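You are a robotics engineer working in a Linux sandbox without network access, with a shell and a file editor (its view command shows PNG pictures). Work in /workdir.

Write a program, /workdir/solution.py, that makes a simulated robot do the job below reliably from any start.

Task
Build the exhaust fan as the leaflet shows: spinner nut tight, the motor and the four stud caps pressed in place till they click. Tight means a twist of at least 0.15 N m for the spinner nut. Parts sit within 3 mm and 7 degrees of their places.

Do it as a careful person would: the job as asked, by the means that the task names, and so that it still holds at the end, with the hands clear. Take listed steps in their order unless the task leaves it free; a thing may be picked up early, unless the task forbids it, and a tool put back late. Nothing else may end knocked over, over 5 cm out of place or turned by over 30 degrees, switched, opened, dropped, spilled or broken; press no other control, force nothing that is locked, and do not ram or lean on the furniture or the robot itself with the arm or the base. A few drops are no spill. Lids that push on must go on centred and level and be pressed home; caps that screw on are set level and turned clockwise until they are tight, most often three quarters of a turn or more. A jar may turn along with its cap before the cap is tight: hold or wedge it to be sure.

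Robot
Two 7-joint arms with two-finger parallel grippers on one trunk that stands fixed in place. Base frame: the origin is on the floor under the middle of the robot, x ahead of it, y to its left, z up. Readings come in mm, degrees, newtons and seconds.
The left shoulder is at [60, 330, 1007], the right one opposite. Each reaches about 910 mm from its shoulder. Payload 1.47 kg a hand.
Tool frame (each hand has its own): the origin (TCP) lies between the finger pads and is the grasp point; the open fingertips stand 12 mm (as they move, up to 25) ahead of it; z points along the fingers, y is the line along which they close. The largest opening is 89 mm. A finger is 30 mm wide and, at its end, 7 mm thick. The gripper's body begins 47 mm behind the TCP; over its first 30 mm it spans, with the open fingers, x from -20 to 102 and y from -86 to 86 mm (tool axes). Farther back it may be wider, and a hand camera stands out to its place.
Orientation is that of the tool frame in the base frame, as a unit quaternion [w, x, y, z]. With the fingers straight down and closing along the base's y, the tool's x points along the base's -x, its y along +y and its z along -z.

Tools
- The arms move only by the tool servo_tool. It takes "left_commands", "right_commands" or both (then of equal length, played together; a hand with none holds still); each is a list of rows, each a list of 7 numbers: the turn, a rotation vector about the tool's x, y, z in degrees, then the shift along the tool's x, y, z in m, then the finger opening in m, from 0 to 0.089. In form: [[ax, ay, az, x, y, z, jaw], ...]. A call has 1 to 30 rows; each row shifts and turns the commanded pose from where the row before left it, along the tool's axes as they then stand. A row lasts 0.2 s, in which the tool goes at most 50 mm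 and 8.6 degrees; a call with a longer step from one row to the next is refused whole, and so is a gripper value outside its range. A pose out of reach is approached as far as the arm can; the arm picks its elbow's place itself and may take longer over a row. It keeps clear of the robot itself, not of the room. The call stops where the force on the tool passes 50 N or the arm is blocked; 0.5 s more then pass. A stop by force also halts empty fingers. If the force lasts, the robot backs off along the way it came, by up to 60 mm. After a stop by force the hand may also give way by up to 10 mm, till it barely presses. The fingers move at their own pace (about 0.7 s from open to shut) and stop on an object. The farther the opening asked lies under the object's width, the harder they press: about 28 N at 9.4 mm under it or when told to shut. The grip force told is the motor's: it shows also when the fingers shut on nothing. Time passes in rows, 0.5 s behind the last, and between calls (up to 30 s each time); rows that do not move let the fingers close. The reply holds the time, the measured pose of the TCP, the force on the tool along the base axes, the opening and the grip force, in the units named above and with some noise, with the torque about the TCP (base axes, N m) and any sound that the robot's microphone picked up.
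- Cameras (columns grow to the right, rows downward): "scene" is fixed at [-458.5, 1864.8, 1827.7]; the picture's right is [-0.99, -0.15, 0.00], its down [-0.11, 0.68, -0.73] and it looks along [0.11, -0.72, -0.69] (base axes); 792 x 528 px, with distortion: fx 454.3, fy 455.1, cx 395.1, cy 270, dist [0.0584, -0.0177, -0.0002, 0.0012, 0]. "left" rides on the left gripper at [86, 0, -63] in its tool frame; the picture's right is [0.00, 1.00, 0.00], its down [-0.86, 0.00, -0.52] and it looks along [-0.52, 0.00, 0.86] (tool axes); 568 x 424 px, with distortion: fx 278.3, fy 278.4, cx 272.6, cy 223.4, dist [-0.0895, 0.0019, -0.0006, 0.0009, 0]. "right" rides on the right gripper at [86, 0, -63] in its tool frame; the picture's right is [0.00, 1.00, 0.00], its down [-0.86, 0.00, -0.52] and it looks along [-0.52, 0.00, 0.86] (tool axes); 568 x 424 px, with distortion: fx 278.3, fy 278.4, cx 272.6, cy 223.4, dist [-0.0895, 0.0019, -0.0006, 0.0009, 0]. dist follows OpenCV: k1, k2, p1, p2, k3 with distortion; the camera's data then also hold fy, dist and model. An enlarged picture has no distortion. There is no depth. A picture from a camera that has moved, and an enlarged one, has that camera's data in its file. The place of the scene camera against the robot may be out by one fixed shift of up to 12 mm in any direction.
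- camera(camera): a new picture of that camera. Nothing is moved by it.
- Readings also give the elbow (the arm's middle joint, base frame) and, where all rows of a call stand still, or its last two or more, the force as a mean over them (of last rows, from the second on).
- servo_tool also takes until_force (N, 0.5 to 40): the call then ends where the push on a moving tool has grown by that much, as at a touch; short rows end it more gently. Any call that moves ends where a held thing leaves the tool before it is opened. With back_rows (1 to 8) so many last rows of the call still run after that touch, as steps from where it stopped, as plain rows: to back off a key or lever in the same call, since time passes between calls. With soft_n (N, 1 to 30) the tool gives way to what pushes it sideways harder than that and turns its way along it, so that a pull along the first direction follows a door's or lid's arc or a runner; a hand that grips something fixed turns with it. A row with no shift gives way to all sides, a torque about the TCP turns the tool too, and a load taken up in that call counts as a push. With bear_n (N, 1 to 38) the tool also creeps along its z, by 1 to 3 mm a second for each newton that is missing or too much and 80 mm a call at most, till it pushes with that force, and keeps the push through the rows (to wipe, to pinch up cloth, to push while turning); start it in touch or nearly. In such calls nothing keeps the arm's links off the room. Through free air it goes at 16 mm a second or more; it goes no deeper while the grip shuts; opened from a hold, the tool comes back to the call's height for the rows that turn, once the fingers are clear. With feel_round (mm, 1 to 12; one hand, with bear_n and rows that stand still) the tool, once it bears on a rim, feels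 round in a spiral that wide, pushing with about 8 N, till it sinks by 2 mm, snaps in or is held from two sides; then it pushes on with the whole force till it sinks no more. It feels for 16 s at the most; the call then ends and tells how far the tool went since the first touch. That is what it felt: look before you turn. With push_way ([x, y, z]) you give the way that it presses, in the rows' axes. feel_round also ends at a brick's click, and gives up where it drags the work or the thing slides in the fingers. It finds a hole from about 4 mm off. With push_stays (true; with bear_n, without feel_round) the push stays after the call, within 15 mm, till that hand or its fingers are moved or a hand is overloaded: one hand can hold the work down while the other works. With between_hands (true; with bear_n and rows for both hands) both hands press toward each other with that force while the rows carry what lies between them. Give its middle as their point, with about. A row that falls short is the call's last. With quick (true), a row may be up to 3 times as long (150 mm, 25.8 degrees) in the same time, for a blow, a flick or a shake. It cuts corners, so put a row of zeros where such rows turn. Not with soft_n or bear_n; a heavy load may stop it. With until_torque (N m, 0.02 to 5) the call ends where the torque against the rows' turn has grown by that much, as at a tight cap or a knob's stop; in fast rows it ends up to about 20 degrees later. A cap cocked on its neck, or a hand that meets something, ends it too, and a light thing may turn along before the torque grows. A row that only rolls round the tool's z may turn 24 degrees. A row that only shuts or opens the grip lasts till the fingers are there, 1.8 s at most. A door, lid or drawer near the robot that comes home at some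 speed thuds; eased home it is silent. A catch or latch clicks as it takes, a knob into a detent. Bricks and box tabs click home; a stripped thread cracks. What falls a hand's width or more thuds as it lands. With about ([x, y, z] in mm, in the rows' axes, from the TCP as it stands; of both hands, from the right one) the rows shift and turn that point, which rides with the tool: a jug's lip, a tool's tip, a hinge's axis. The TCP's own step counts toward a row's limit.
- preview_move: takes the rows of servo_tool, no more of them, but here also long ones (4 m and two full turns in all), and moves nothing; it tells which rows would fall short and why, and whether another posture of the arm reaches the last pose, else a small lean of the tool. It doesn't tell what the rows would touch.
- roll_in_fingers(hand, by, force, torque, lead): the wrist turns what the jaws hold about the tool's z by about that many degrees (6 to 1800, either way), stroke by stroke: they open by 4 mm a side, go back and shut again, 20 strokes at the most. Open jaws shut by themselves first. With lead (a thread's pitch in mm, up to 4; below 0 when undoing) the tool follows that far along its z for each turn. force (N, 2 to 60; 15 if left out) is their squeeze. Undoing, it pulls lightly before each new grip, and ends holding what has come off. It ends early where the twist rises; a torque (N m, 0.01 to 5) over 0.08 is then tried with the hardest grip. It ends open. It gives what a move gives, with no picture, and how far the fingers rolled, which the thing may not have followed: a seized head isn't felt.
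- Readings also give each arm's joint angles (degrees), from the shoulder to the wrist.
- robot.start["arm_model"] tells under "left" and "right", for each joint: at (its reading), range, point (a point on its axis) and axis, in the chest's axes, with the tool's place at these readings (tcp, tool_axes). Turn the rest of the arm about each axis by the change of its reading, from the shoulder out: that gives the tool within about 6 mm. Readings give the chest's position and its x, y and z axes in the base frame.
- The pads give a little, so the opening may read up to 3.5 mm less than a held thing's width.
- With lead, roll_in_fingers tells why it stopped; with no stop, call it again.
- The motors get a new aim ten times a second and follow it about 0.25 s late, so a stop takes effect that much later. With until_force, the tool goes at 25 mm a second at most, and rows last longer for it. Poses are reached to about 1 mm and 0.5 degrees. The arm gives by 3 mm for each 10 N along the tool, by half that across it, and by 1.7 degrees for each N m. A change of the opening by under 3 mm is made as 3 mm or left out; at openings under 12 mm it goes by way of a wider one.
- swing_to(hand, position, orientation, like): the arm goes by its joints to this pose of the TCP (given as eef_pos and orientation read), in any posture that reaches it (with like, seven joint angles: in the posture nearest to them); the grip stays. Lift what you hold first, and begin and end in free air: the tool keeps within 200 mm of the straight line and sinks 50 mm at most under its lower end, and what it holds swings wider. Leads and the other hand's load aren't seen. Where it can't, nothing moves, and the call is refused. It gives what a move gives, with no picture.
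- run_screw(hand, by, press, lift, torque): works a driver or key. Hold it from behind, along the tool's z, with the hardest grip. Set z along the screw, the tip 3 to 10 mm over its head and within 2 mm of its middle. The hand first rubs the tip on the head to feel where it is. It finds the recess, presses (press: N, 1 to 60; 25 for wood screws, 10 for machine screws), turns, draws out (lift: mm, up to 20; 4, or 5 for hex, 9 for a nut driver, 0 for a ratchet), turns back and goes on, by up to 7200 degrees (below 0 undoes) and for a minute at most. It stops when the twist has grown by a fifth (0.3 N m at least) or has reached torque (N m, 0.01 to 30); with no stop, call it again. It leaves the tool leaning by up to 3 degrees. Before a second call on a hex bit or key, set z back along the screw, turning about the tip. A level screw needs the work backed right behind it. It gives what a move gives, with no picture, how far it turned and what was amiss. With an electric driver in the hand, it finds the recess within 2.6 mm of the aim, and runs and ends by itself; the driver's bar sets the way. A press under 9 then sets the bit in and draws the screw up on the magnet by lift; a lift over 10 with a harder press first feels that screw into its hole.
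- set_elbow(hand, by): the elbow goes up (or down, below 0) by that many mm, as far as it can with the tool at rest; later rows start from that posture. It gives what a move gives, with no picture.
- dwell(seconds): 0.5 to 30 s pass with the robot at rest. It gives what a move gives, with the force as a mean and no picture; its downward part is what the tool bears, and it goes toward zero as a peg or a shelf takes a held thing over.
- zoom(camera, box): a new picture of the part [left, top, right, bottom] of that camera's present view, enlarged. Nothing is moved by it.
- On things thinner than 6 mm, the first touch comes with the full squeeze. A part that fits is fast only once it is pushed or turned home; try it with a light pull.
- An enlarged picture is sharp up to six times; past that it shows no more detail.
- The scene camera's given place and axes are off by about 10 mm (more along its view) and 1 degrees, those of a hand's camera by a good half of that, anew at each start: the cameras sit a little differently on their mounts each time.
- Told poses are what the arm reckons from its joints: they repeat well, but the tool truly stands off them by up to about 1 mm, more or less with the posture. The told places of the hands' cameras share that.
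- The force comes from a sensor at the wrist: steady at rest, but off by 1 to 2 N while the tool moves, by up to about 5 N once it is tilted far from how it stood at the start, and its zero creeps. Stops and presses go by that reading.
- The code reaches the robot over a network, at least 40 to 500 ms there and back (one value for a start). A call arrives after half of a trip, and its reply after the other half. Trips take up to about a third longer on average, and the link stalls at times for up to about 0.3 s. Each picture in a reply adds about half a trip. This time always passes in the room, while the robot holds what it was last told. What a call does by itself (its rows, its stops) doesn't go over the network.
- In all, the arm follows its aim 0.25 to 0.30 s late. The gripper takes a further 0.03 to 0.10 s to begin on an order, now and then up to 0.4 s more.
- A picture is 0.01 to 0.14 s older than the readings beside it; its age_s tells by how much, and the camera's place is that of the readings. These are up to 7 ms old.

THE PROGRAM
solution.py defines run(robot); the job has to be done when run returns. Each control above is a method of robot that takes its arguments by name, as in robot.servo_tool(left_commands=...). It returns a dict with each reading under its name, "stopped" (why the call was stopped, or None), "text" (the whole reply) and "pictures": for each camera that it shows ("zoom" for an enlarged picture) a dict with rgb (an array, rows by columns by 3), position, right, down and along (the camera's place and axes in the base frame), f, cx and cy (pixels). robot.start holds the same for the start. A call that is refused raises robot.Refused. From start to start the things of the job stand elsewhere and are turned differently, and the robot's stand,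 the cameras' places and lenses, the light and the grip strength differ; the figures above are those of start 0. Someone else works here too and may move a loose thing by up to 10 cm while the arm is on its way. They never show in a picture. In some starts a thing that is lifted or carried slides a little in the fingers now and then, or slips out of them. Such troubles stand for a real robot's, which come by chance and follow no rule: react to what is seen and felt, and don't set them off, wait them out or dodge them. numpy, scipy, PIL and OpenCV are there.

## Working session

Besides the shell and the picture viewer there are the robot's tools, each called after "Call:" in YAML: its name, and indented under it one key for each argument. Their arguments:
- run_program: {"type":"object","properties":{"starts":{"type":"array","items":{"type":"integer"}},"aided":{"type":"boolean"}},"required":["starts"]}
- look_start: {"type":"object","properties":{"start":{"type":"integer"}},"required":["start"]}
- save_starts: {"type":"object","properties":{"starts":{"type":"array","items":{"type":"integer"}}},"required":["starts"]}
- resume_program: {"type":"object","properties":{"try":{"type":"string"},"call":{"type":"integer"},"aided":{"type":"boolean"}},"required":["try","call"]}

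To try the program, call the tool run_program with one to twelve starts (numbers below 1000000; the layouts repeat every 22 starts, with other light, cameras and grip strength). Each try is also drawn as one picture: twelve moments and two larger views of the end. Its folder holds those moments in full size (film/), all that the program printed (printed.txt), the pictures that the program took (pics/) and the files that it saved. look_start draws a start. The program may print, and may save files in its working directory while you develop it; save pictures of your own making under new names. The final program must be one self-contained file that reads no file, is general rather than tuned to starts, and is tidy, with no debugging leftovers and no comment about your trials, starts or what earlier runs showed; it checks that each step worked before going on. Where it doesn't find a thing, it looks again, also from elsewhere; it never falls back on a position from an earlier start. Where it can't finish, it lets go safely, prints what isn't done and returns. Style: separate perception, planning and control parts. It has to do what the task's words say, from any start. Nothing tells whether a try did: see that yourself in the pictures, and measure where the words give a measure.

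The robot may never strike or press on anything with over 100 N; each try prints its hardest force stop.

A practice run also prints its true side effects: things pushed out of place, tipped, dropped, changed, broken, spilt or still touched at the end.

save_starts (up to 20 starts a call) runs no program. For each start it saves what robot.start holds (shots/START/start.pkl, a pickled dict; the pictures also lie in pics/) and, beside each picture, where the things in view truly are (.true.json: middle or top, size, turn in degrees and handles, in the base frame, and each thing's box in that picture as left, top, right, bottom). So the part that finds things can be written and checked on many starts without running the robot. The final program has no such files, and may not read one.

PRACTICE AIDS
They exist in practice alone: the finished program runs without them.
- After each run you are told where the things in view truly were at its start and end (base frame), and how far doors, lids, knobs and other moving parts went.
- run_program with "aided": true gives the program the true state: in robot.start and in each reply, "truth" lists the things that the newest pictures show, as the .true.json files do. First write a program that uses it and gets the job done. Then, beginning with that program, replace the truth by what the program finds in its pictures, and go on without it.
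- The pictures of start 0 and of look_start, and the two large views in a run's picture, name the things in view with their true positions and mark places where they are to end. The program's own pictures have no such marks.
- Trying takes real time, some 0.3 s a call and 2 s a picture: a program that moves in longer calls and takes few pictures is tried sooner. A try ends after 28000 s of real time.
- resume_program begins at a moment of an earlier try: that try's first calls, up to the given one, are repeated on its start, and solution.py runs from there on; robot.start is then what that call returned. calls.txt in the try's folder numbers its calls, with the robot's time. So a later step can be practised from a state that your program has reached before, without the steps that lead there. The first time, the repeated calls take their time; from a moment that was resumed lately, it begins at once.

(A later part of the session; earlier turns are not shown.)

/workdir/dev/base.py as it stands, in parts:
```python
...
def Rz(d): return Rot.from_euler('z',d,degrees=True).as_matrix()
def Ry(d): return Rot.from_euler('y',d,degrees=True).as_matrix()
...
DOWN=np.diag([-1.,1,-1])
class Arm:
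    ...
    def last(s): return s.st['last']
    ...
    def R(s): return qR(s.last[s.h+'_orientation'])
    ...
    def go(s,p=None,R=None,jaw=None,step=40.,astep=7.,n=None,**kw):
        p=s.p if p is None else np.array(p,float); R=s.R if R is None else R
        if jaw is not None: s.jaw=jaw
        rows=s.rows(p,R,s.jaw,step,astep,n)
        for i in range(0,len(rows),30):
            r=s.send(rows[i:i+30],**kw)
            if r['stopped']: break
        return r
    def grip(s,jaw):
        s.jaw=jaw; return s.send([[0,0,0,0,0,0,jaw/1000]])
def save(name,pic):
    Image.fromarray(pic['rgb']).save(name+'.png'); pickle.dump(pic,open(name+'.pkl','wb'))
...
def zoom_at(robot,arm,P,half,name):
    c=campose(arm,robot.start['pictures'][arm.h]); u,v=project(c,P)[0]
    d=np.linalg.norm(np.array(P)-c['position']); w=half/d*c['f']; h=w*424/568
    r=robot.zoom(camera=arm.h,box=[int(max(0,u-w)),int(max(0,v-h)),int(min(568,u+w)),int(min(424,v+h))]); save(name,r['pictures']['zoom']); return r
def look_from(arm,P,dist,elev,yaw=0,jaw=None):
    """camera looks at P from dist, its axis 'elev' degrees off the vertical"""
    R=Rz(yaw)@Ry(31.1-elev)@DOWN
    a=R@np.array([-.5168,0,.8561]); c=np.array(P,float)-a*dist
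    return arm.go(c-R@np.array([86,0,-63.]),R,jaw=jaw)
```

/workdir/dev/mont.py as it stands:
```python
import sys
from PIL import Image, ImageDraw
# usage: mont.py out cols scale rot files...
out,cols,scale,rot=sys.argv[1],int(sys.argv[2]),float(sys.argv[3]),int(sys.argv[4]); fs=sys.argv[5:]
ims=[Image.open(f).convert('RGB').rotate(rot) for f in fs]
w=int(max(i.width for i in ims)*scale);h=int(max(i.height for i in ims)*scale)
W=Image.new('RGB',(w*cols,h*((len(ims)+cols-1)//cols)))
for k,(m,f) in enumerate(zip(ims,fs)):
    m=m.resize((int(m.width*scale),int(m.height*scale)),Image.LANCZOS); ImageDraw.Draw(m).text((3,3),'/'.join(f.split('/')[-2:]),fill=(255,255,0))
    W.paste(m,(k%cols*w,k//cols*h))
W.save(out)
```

View /tmp/v.png

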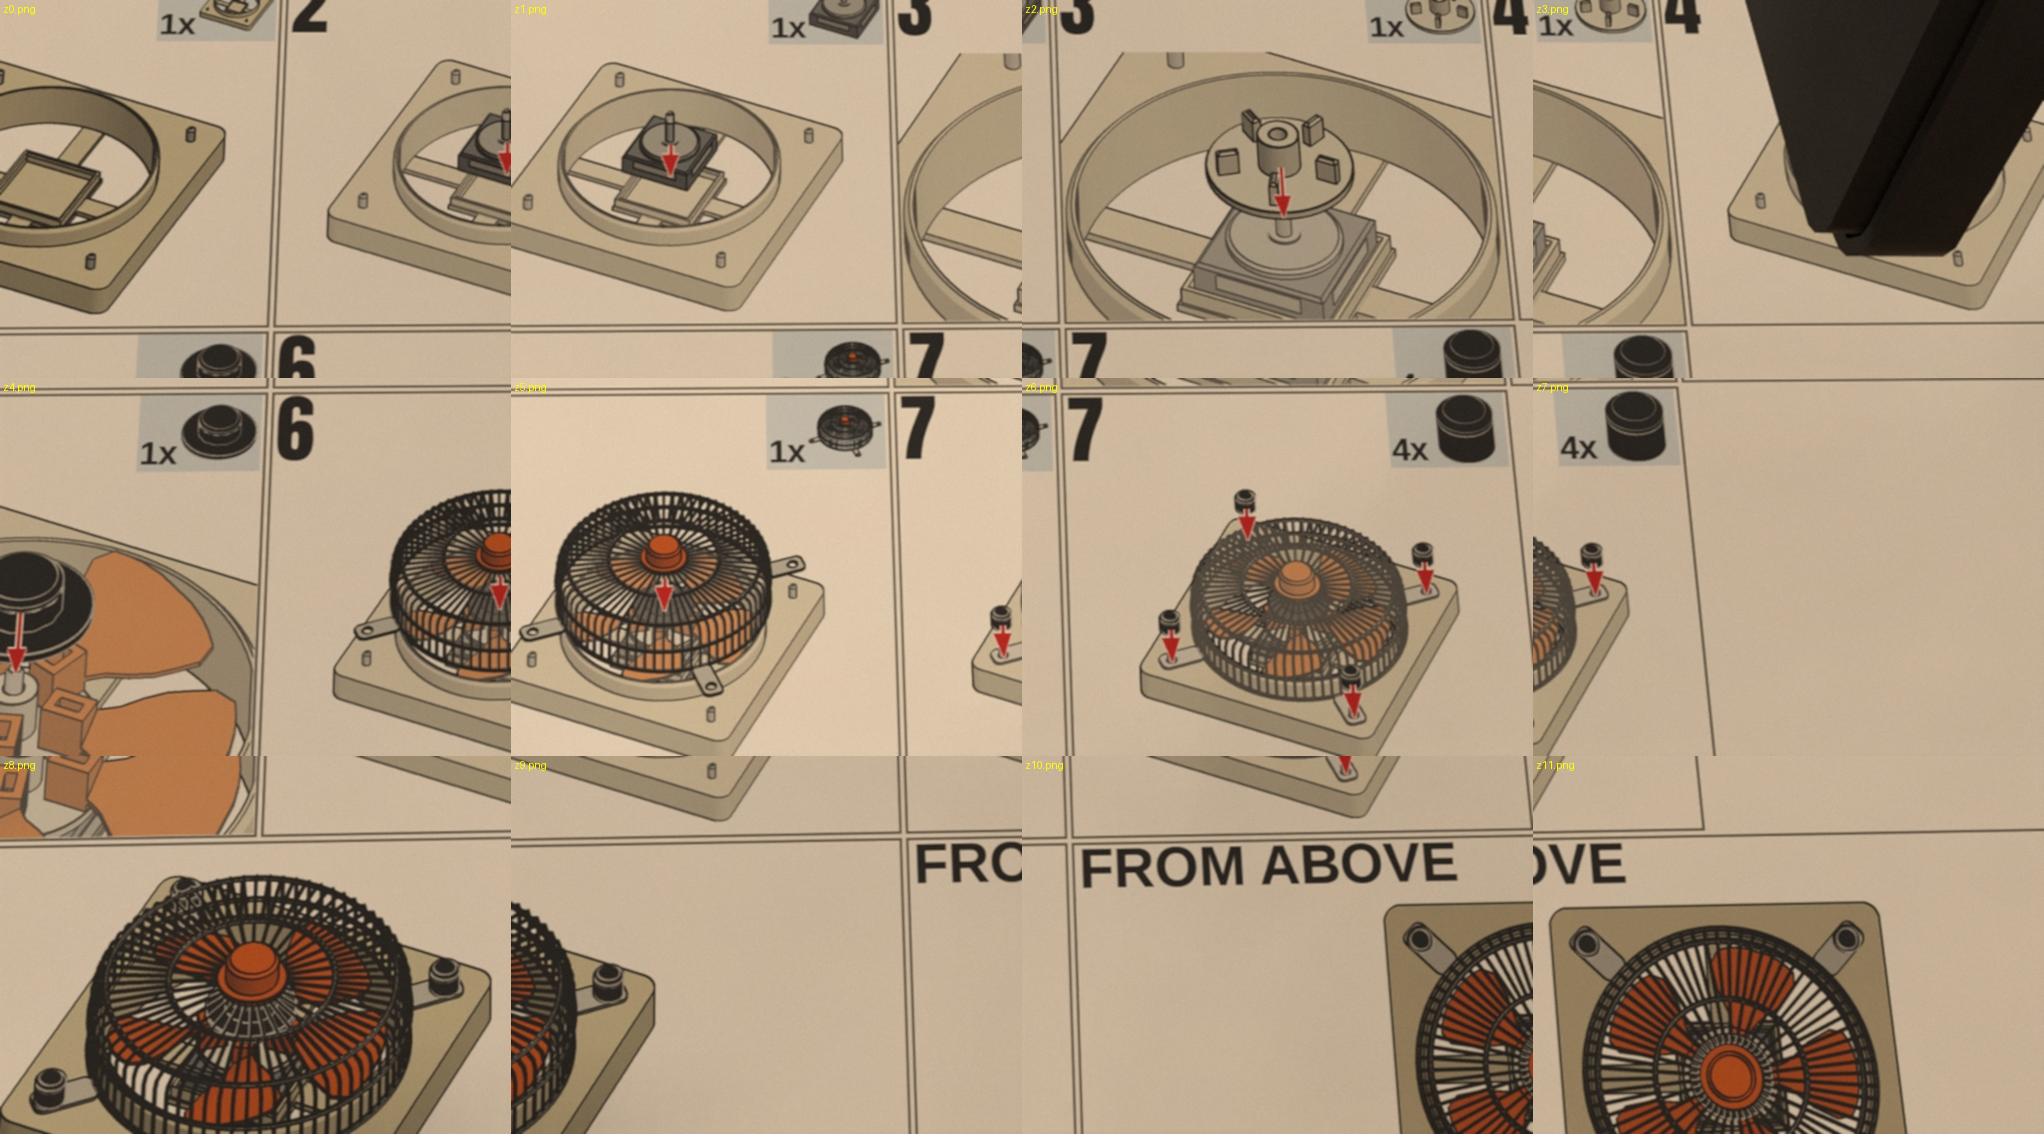

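```bash
cd /workdir; cat > solution.py <<'E'
import sys; sys.path.insert(0,'/workdir/dev')
from base import *
def run(robot):
    st={'last':robot.start}
    L=Arm(robot,'left',st); R=Arm(robot,'right',st)
    r=L.go([780,60,960],Rz(8)@Ry(-42)@DOWN)
    c=np.array([1032,117,873.]); ex=np.array([np.cos(np.radians(-80)),np.sin(np.radians(-80)),0]); ez=np.array([0.35,0.06,0.93])
    zoom_at(robot,L,c+ex*135+ez*65,60,f'p4')
    r=L.go([780,160,960],Rz(8)@Ry(-42)@DOWN)
    zoom_at(robot,L,c+ex*-140+ez*-10,60,f'p5')
    L.go([500,300,1000],DOWN)
    parts=dict(motor=([789,-112,770],50),hub=([772,-217,753],42),nut=([705,-206,753],40),vane=([659,-101,753],48))
    for n,(P,h) in parts.items():
        for k,(el,yaw) in enumerate([(5,0),(35,0),(60,0),(45,60),(45,-50)]):
            r=look_from(R,P,200,el,yaw); print(n,k,r['stopped'],r['right_eef_pos'],r['right_joint angles'])
            zoom_at(robot,R,P,h,f'{n}{k}')
        R.go([600,-180,950],DOWN)
    R.go([450,-300,1000],DOWN)
    for k,(el,yaw) in enumerate([(5,0),(35,0),(55,0)]):
        P=[702,104,760]
        r=look_from(L,P,280,el,yaw); zoom_at(robot,L,P,160,f'frame{k}'); zoom_at(robot,L,P,55,f'seat{k}'); zoom_at(robot,L,[626,22,770],30,f'stud{k}')
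    L.go([550,350,1000],DOWN)
    for k,(el,yaw) in enumerate([(5,0),(35,0),(55,0)]):
        P=[723,374,776]
        r=look_from(L,P,280,el,yaw); zoom_at(robot,L,P,160,f'guard{k}'); zoom_at(robot,L,[723,374,800],45,f'knob{k}'); zoom_at(robot,L,[645,296,746],35,f'ear{k}')
    for k,(el,yaw) in enumerate([(5,0),(55,0)]):
        P=[591,349,751]
        r=look_from(L,P,200,el,yaw); zoom_at(robot,L,P,25,f'cap{k}')
E
```

```text
(no output)
```

Call:
run_program:
  starts: [0]

```text
start 0: the program ran to its end; ended at 124 s after 79 calls; force stops 0; side effects: none; picture: runs/006_start0/film.png
truly, at the start (base frame, mm): exhaust fan frame middle [702.0, 104.0, 762.0], turned -87.0 degrees; blade hub middle [772.0, -217.0, 755.0], turned -99.0 degrees; orange fan vane middle [598.0, -91.0, 753.0], turned -99.0 degrees; orange fan vane middle [582.0, -190.0, 753.0], turned -99.0 degrees; orange fan vane middle [659.0, -101.0, 753.0], turned -99.0 degrees; orange fan vane middle [643.0, -200.0, 753.0], turned -99.0 degrees; orange fan vane middle [720.0, -111.0, 753.0], turned -99.0 degrees; wire guard middle [723.0, 374.0, 776.0], turned -90.0 degrees; square motor middle [789.0, -112.0, 772.0], turned -99.0 degrees; spinner nut middle [705.0, -206.0, 753.0], turned -99.0 degrees; stud cap middle [591.0, 449.0, 751.0], turned -90.0 degrees; stud cap middle [591.0, 399.0, 751.0], turned -90.0 degrees; stud cap middle [591.0, 349.0, 751.0], turned -90.0 degrees; stud cap middle [591.0, 299.0, 751.0], turned -90.0 degrees; vane tray middle [689.0, -155.0, 747.0], turned -99.0 degrees; guard tray middle [691.0, 374.0, 746.0], turned -90.0 degrees
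truly, at the end (base frame, mm): exhaust fan frame middle [702.0, 104.0, 762.0], turned -87.0 degrees; blade hub middle [772.0, -217.0, 755.0], turned -99.0 degrees; orange fan vane middle [598.0, -91.0, 753.0], turned -99.0 degrees; orange fan vane middle [582.0, -190.0, 753.0], turned -99.0 degrees; orange fan vane middle [659.0, -101.0, 753.0], turned -99.0 degrees; orange fan vane middle [643.0, -200.0, 753.0], turned -99.0 degrees; orange fan vane middle [720.0, -111.0, 753.0], turned -99.0 degrees; wire guard middle [723.0, 374.0, 776.0], turned -90.0 degrees; square motor middle [789.0, -112.0, 772.0], turned -99.0 degrees; spinner nut middle [705.0, -206.0, 753.0], turned -99.0 degrees; stud cap middle [591.0, 449.0, 751.0], turned -90.0 degrees; stud cap middle [591.0, 399.0, 751.0], turned -90.0 degrees; stud cap middle [591.0, 349.0, 751.0], turned -90.0 degrees; stud cap middle [591.0, 299.0, 751.0], turned -90.0 degrees; guard tray middle [691.0, 374.0, 746.0], turned -90.0 degrees; vane tray middle [689.0, -155.0, 747.0], turned -99.0 degrees
motor 0 None [660.4, -138.7, 940.7] [21.6, 63.3, -27.2, 23.8, 27.2, 110.4, -168.5]
motor 1 None [719.5, -123.4, 904.3] [21.0, 66.6, -19.5, 24.1, 19.0, 94.4, -166.9]
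motor 2 None [721.7, -112.4, 855.8] [42.3, 38.6, -25.9, 97.3, 10.3, 20.5, -163.2]
motor 3 None [753.2, -138.9, 866.5] [-28.1, 79.9, 88.0, 72.7, -83.3, 72.7, -175.4]
motor 4 None [759.0, -81.4, 869.2] [13.0, 78.1, 71.8, 22.6, -82.4, 90.9, -102.9]
hub 0 None [696.5, -197.7, 906.4] [0.8, 74.2, 78.5, 20.0, -69.0, 112.5, -157.6]
hub 1 None [746.6, -216.2, 859.1] [-22.1, 74.5, 80.0, 57.5, -73.7, 87.1, -146.3]
hub 2 None [706.1, -217.9, 838.9] [-47.7, 69.0, 78.6, 103.2, -97.8, 58.3, -118.1]
hub 3 None [733.5, -240.2, 848.8] [-45.2, 86.3, 93.5, 86.5, -89.9, 74.4, -175.4]
hub 4 None [744.6, -184.1, 854.3] [-17.8, 77.9, 85.7, 61.1, -91.3, 92.9, -87.3]
nut 0 None [683.3, -195.6, 893.8] [-1.7, 76.7, 88.2, 23.8, -76.0, 116.0, -155.2]
nut 1 None [679.6, -205.7, 859.6] [-36.0, 80.3, 93.9, 82.5, -84.0, 92.7, -133.0]
nut 2 None [638.3, -206.0, 839.5] [-56.6, 81.2, 90.5, 118.7, -108.4, 73.1, -113.3]
nut 3 None [669.4, -232.9, 849.6] [-54.0, 84.7, 93.7, 101.3, -86.9, 74.5, -175.3]
nut 4 None [677.9, -173.7, 853.3] [-29.1, 74.1, 86.7, 83.8, -87.7, 92.1, -76.2]
vane 0 None [659.9, -126.3, 888.2] [5.5, 76.7, 83.9, 21.5, -70.4, 115.7, -149.9]
vane 1 None [634.5, -101.5, 859.0] [-28.3, 75.4, 89.6, 86.7, -78.8, 88.5, -121.6]
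vane 2 None [591.6, -101.0, 839.7] [-43.4, 72.1, 87.6, 119.6, -104.6, 73.0, -98.3]
vane 3 None [632.3, -133.2, 851.8] [-43.3, 90.1, 99.0, 101.3, -90.0, 83.6, -175.6]
vane 4 None [632.7, -69.3, 853.9] [-18.1, 80.5, 93.9, 83.2, -94.0, 100.9, -65.8]
```

```bash
cd /workdir/runs/006_start0; python3 ../../dev/mont.py /tmp/v.png 4 0.9 180 p4.png p5.png motor?.png hub?.png; python3 ../../dev/mont.py /tmp/v2.png 4 0.9 180 nut?.png vane?.png cap?.png;  python3 ../../dev/mont.py /tmp/v3.png 3 1 180 frame?.png seat?.png stud?.png; python3 ../../dev/mont.py /tmp/v4.png 3 1 180 guard?.png knob?.png ear?.png
```

```text
(no output)
```

View /tmp/v.png

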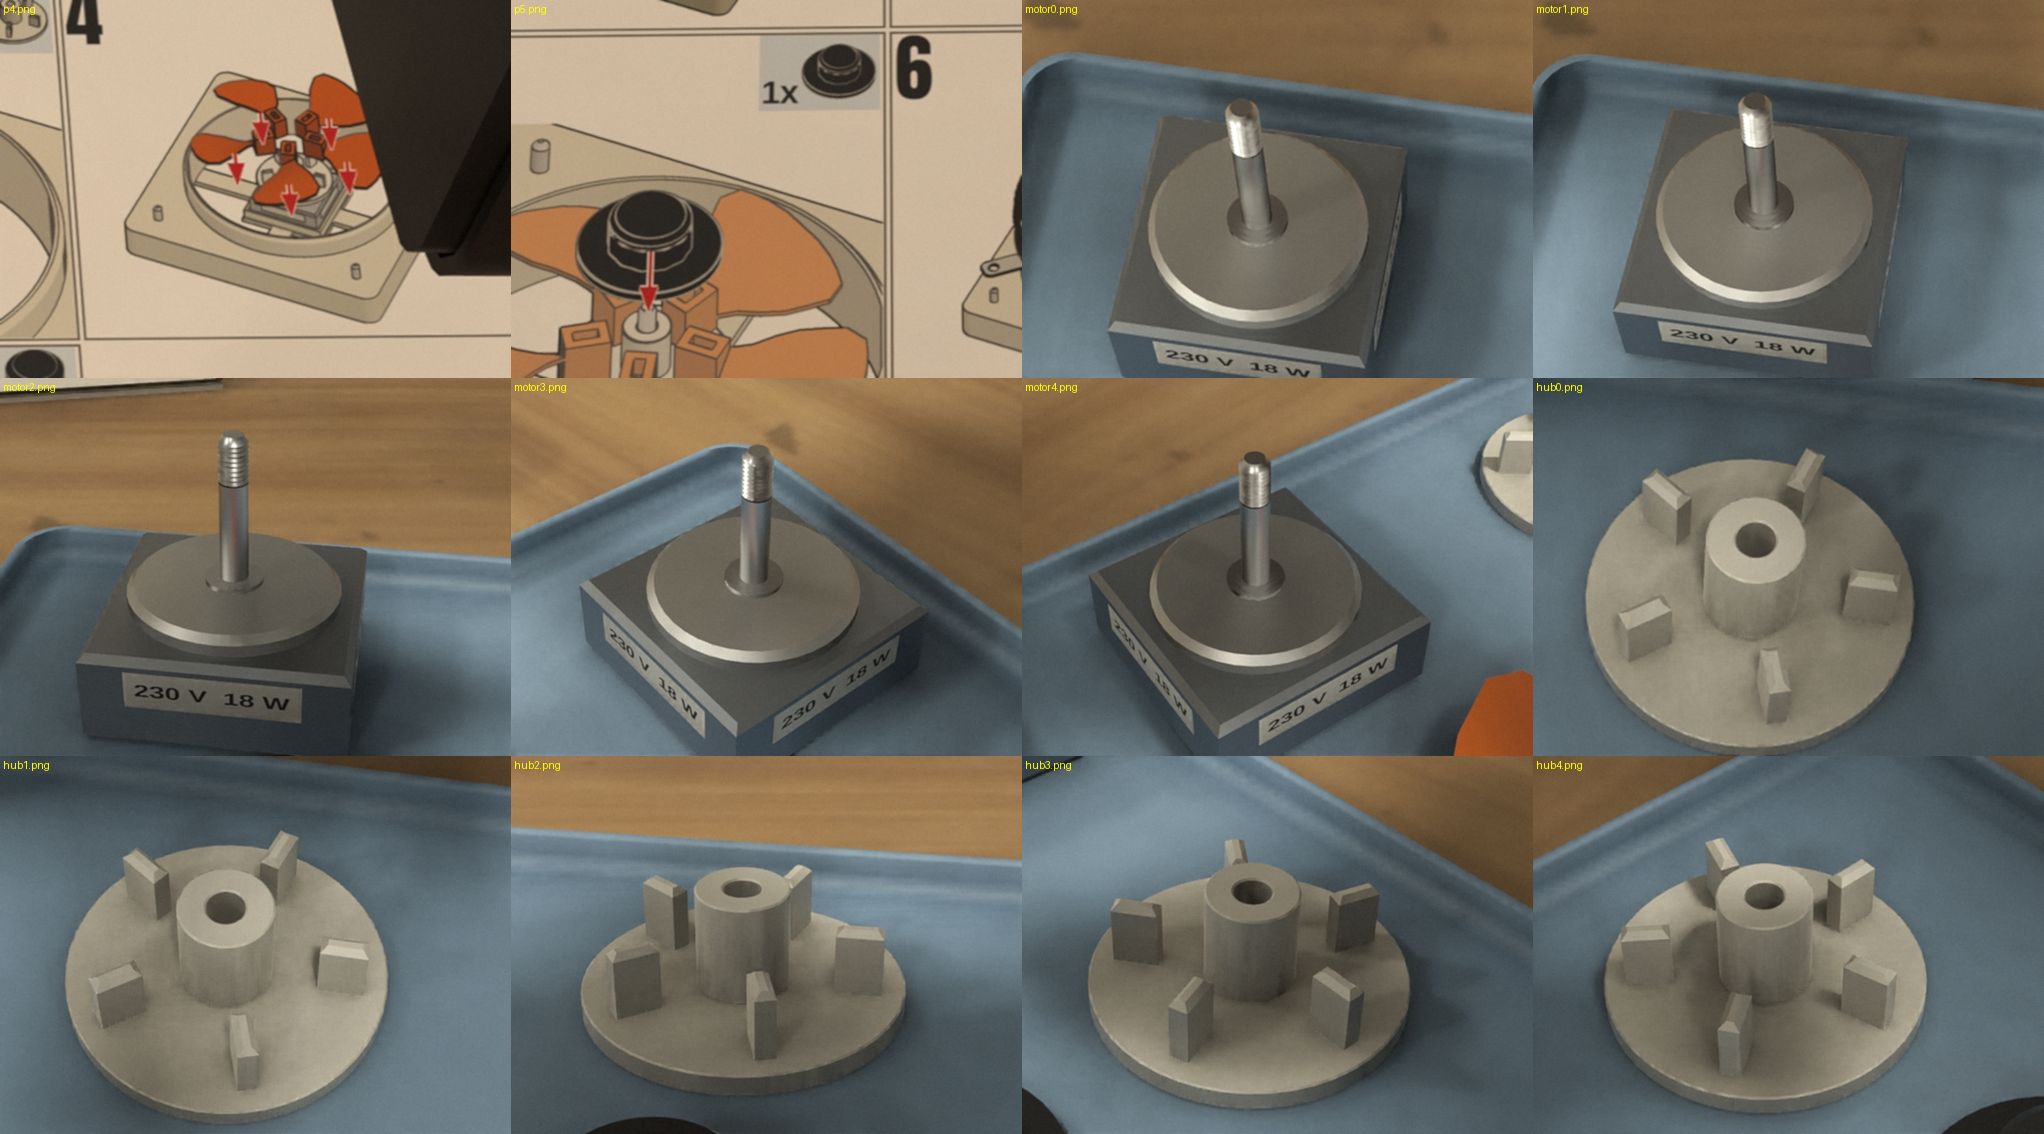

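View /tmp/v2.png

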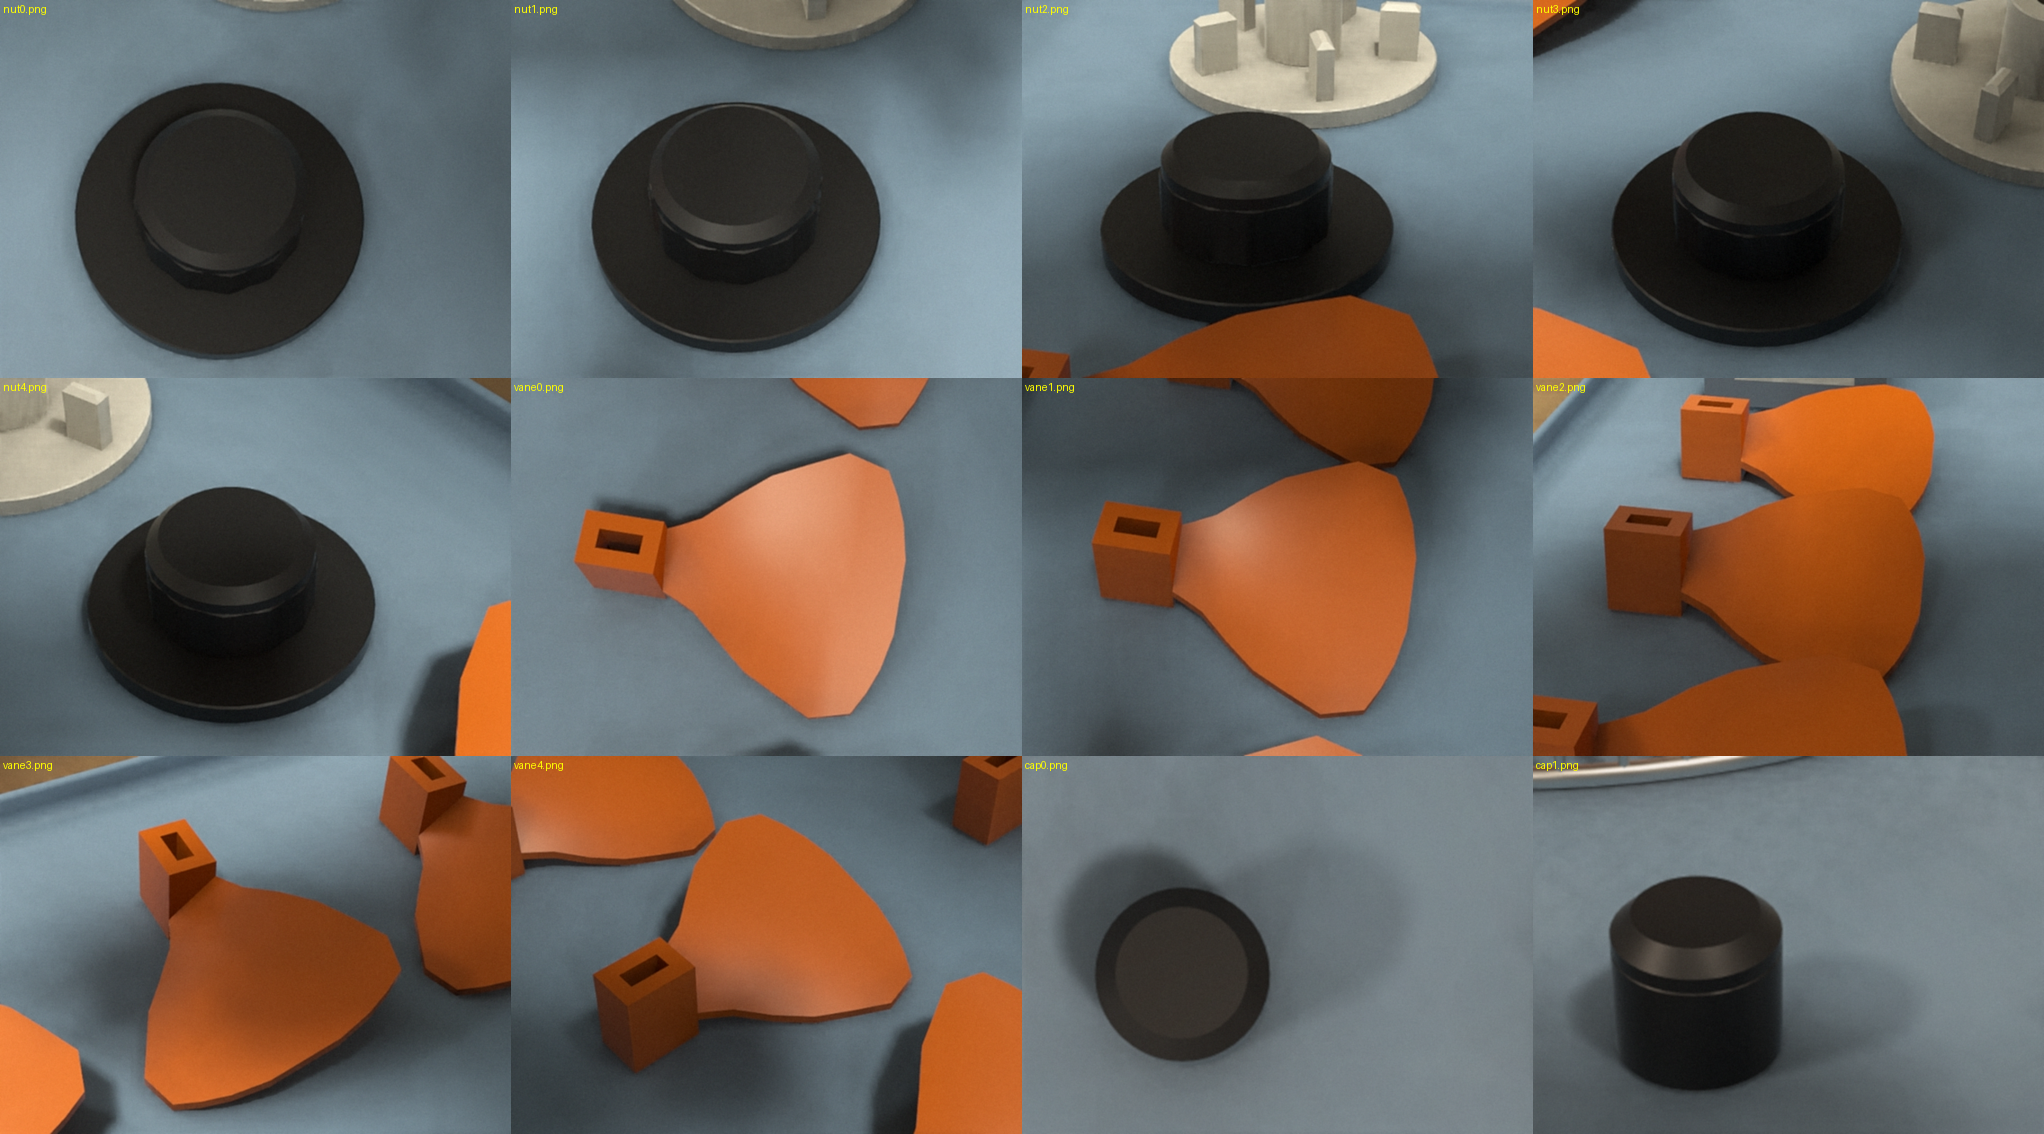

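View /tmp/v3.png

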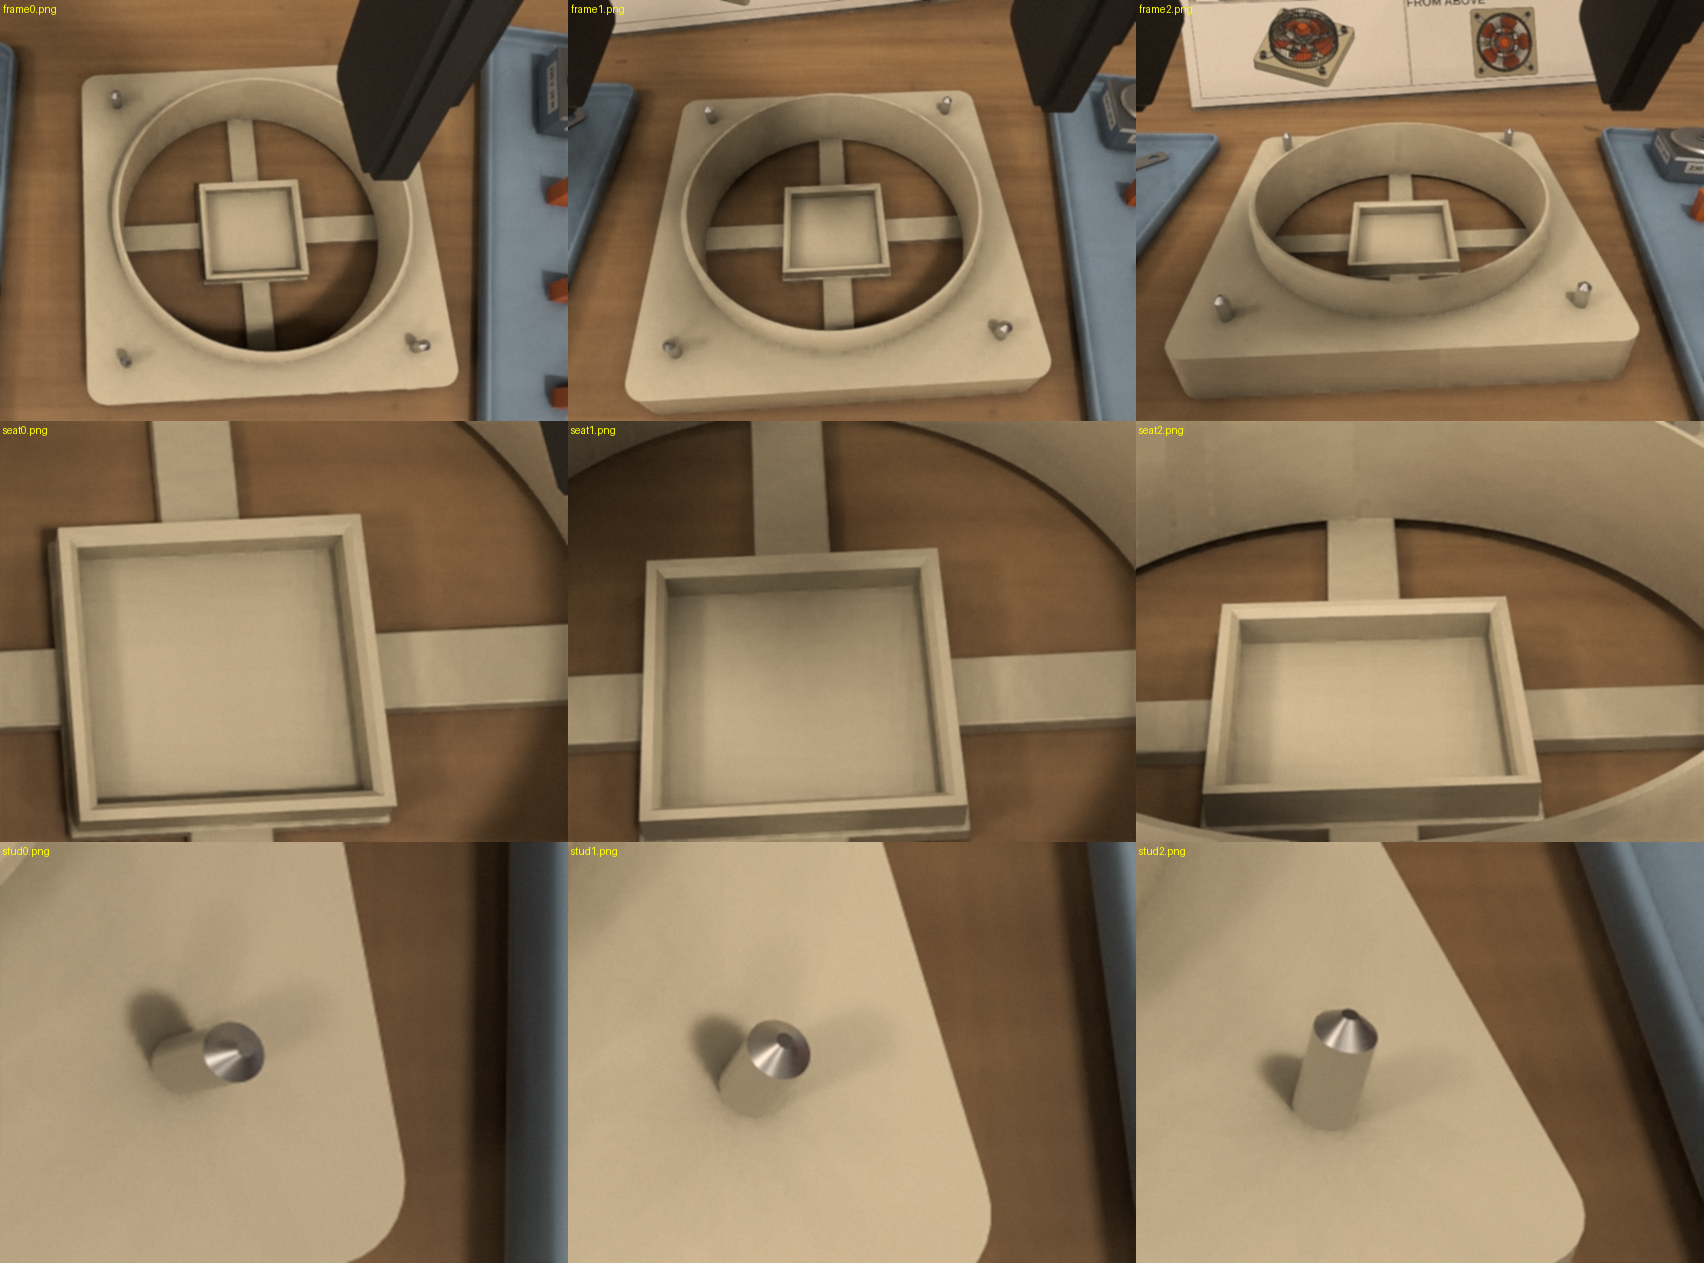

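View /tmp/v4.png

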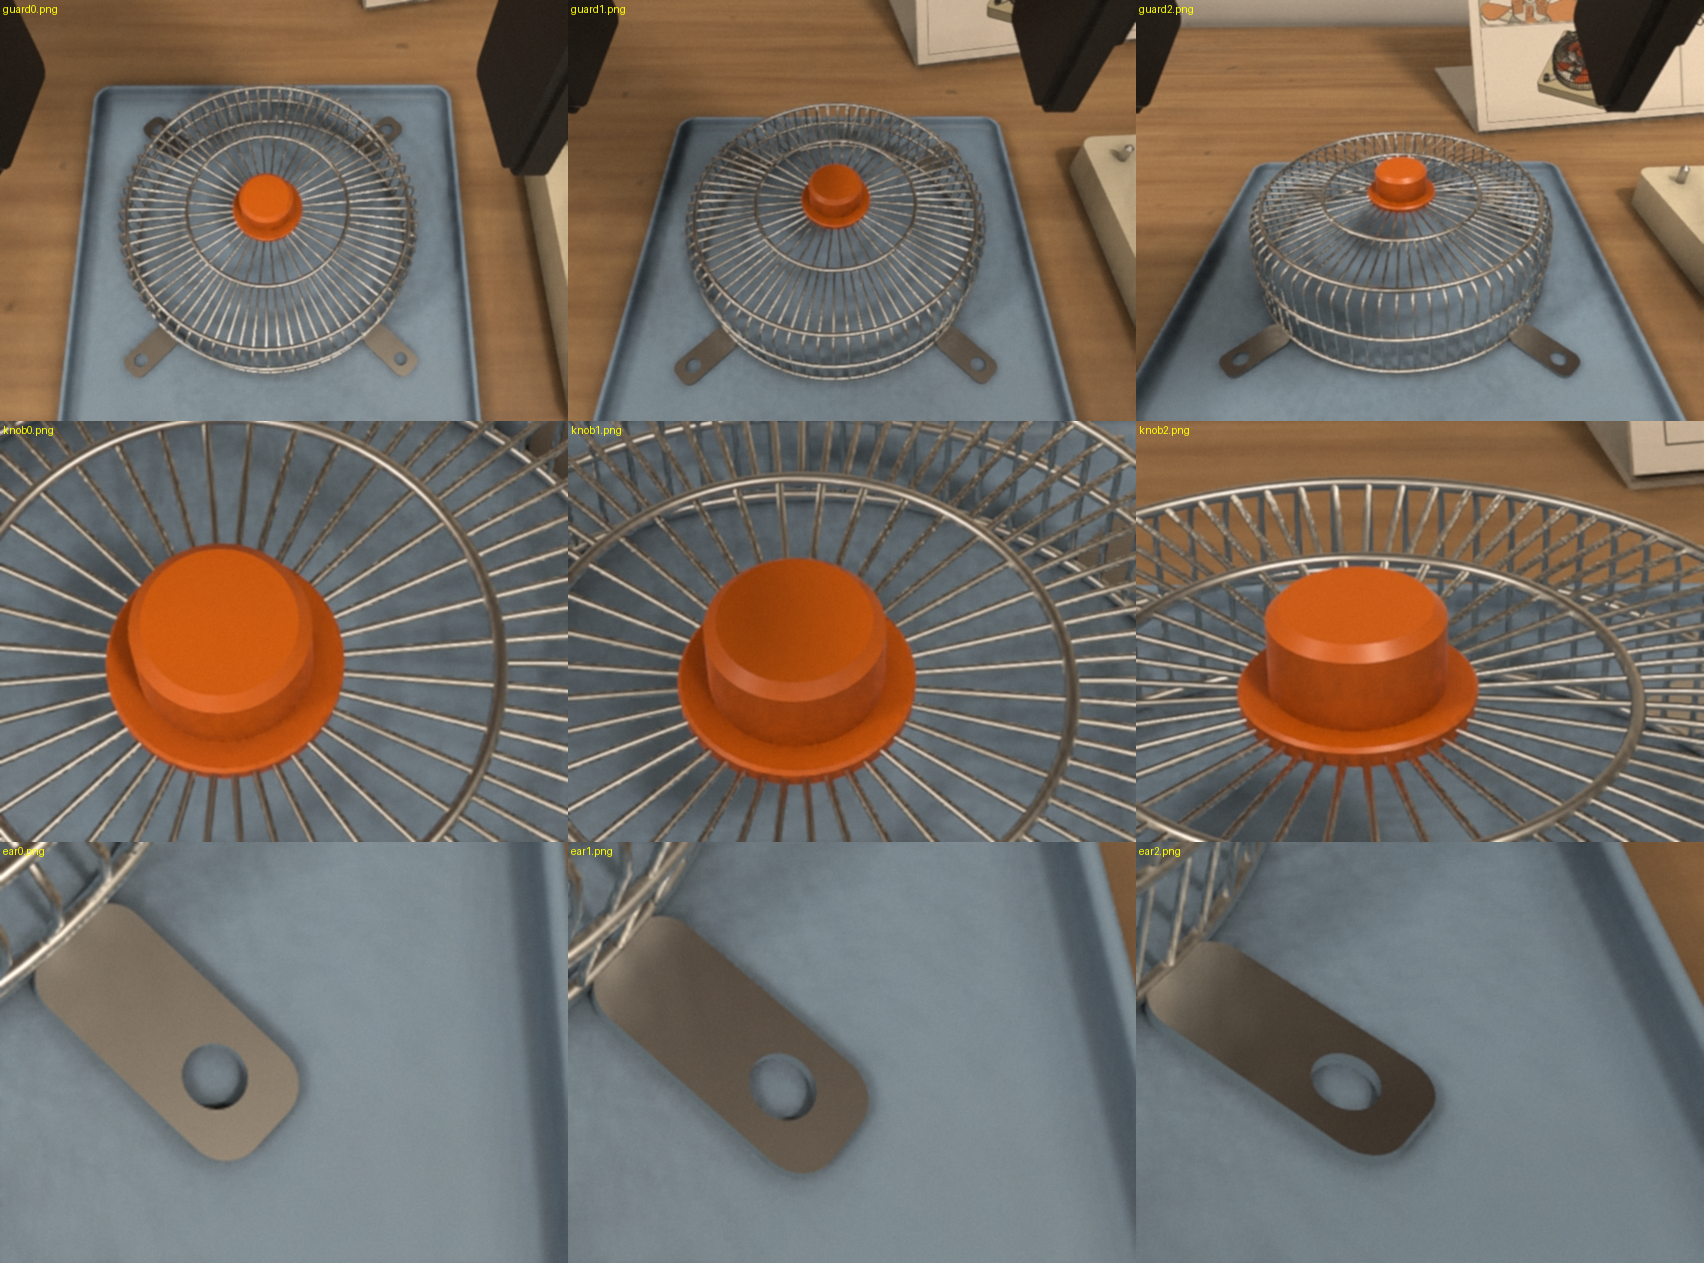

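```bash
cd /workdir; cat > solution.py <<'E'
import sys; sys.path.insert(0,'/workdir/dev')
from base import *
def run(robot):
    st={'last':robot.start}
    L=Arm(robot,'left',st); R=Arm(robot,'right',st)
    R.go([430,-200,1000],DOWN)
    L.go([500,90,930],DOWN)
    # right camera looks horizontally-ish at the left fingers
    P=np.array([500,90,935.])
    r=look_from(R,P,260,75,80); print(r['text'])
    r=robot.camera(camera='right'); save('c0',r['pictures']['right'])
    zoom_at(robot,R,P+[0,0,20],90,'f0'); 
    zoom_at(robot,R,P+[0,-45,0],40,'f0b'); 
    L.go(R=Rz(-80)@DOWN); print(L.last['text'])
    zoom_at(robot,R,P+[0,0,20],90,'f1')
    for j in (50,20,0):
        r=L.grip(j); print(j,r['left_finger_gap'],r['left_eef_pos'])
        zoom_at(robot,R,P+[0,0,10],60,f'g{j}')
        r=robot.camera(camera='left'); save(f'own{j}',r['pictures']['left'])
    L.go(R=Rz(-10)@DOWN)
    zoom_at(robot,R,P+[0,0,10],60,f'h0')
    L.go(R=Rz(-45)@DOWN,jaw=20)
    zoom_at(robot,R,P+[0,0,10],60,f'h1')
E
```

```text
(no output)
```

Call:
run_program:
  starts: [0]

```text
start 0: the program ran to its end; ended at 28 s after 21 calls; force stops 0; side effects: none; picture: runs/007_start0/film.png
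truly, at the start (base frame, mm): exhaust fan frame middle [702.0, 104.0, 762.0], turned -87.0 degrees; blade hub middle [772.0, -217.0, 755.0], turned -99.0 degrees; orange fan vane middle [598.0, -91.0, 753.0], turned -99.0 degrees; orange fan vane middle [582.0, -190.0, 753.0], turned -99.0 degrees; orange fan vane middle [659.0, -101.0, 753.0], turned -99.0 degrees; orange fan vane middle [643.0, -200.0, 753.0], turned -99.0 degrees; orange fan vane middle [720.0, -111.0, 753.0], turned -99.0 degrees; wire guard middle [723.0, 374.0, 776.0], turned -90.0 degrees; square motor middle [789.0, -112.0, 772.0], turned -99.0 degrees; spinner nut middle [705.0, -206.0, 753.0], turned -99.0 degrees; stud cap middle [591.0, 449.0, 751.0], turned -90.0 degrees; stud cap middle [591.0, 399.0, 751.0], turned -90.0 degrees; stud cap middle [591.0, 349.0, 751.0], turned -90.0 degrees; stud cap middle [591.0, 299.0, 751.0], turned -90.0 degrees; vane tray middle [689.0, -155.0, 747.0], turned -99.0 degrees; guard tray middle [691.0, 374.0, 746.0], turned -90.0 degrees
truly, at the end (base frame, mm): exhaust fan frame middle [702.0, 104.0, 762.0], turned -87.0 degrees; blade hub middle [772.0, -217.0, 755.0], turned -99.0 degrees; orange fan vane middle [598.0, -91.0, 753.0], turned -99.0 degrees; orange fan vane middle [582.0, -190.0, 753.0], turned -99.0 degrees; orange fan vane middle [659.0, -101.0, 753.0], turned -99.0 degrees; orange fan vane middle [643.0, -200.0, 753.0], turned -99.0 degrees; orange fan vane middle [720.0, -111.0, 753.0], turned -99.0 degrees; wire guard middle [723.0, 374.0, 776.0], turned -90.0 degrees; square motor middle [789.0, -112.0, 772.0], turned -99.0 degrees; spinner nut middle [705.0, -206.0, 753.0], turned -99.0 degrees; stud cap middle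 [591.0, 449.0, 751.0], turned -90.0 degrees; stud cap middle [591.0, 349.0, 751.0], turned -90.0 degrees; stud cap middle [591.0, 299.0, 751.0], turned -90.0 degrees; vane tray middle [689.0, -155.0, 747.0], turned -99.0 degrees; guard tray middle [691.0, 374.0, 746.0], turned -90.0 degrees
clock: 6.4
left_eef_pos: [499.9, 89.8, 929.7]
left_orientation: [0.0, 0.0, 1.0, 0.0]
left_wrist_force: [0.1, -0.4, 0.2]
left_moment: [0.05, 0.0, 0.01]
left_finger_gap: 88.7
left_grip_force: 0.1
left_joint angles: [41.0, 8.2, -13.0, 113.5, 2.1, 58.5, -152.9]
left_elbow: [138.0, 277.9, 1289.9]
right_eef_pos: [455.7, -119.6, 1008.6]
right_orientation: [0.17, -0.354, 0.909, 0.14]
right_wrist_force: [-0.1, -0.8, -0.1]
right_moment: [0.12, -0.03, 0.01]
right_finger_gap: 88.7
right_grip_force: 0.0
right_joint angles: [92.4, -44.0, -60.5, 135.7, -34.7, 48.8, -171.5]
right_elbow: [114.0, -513.0, 1236.1]
right joints allow a turn about the tool's z of: [360.0, -20.0]
the right forearm leant on something, up to 22 N
chest position: [0.2, -0.1, 1006.9]
chest axes: [[1.0, 0.0, -0.0001], [0.0, 1.0, 0.0001], [0.0001, -0.0001, 1.0]]
stops so far: 1
stopped in row 9 (right hand): the arm was blocked (forearm on something outside); the commanded pose is now the measured one
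clock: 12.4
left_eef_pos: [500.5, 90.7, 929.7]
left_orientation: [0.001, 0.588, 0.809, -0.001]
left_wrist_force: [-0.1, -0.2, -0.2]
left_moment: [0.02, -0.02, 0.0]
left_finger_gap: 88.7
left_grip_force: 0.0
left_joint angles: [-28.7, 97.1, 120.4, 106.7, -88.3, 121.0, -175.4]
left_elbow: [339.9, 430.8, 997.0]
left hand out of reach, approached as far as the arm can: row 12 (row 12: joint 7 at its end (1 is at the shoulder); short by 0.0 mm and 7.0 degrees)
right_eef_pos: [455.6, -119.4, 1008.6]
right_orientation: [0.17, -0.354, 0.909, 0.14]
right_wrist_force: [-0.2, -0.8, 0.0]
right_moment: [0.12, -0.05, 0.01]
right_finger_gap: 88.7
right_grip_force: 0.0
right_joint angles: [92.5, -44.0, -60.5, 135.7, -34.8, 48.8, -171.4]
right_elbow: [114.0, -513.0, 1236.1]
left joints allow a turn about the tool's z of: [0.0, -350.0]
chest position: [0.1, 0.0, 1006.9]
chest axes: [[1.0, 0.0, 0.0], [0.0, 1.0, 0.0], [0.0, 0.0, 1.0]]
stops so far: 1
50 50.0 [500.0, 90.3, 929.7]
20 20.1 [500.0, 90.3, 929.7]
0 0.0 [500.0, 90.3, 929.7]
```

View /workdir/runs/007_start0/film.png

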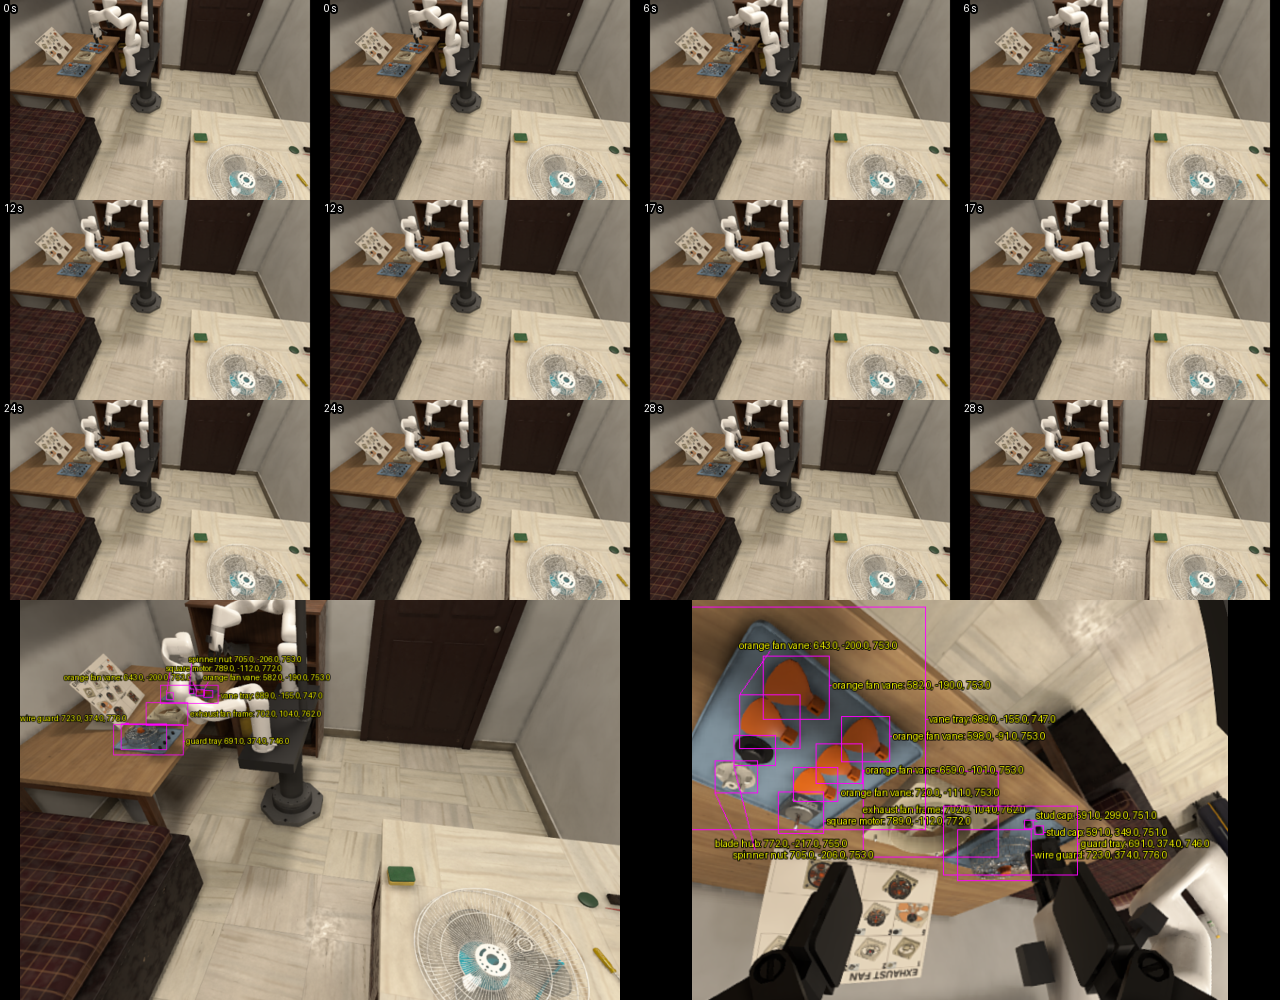

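```bash
cd /workdir/runs/007_start0; python3 ../../dev/mont.py /tmp/v.png 4 0.9 180 c0.png f0.png f0b.png f1.png g50.png g20.png g0.png h0.png h1.png own50.png own20.png own0.png
```

```text
(no output)
```

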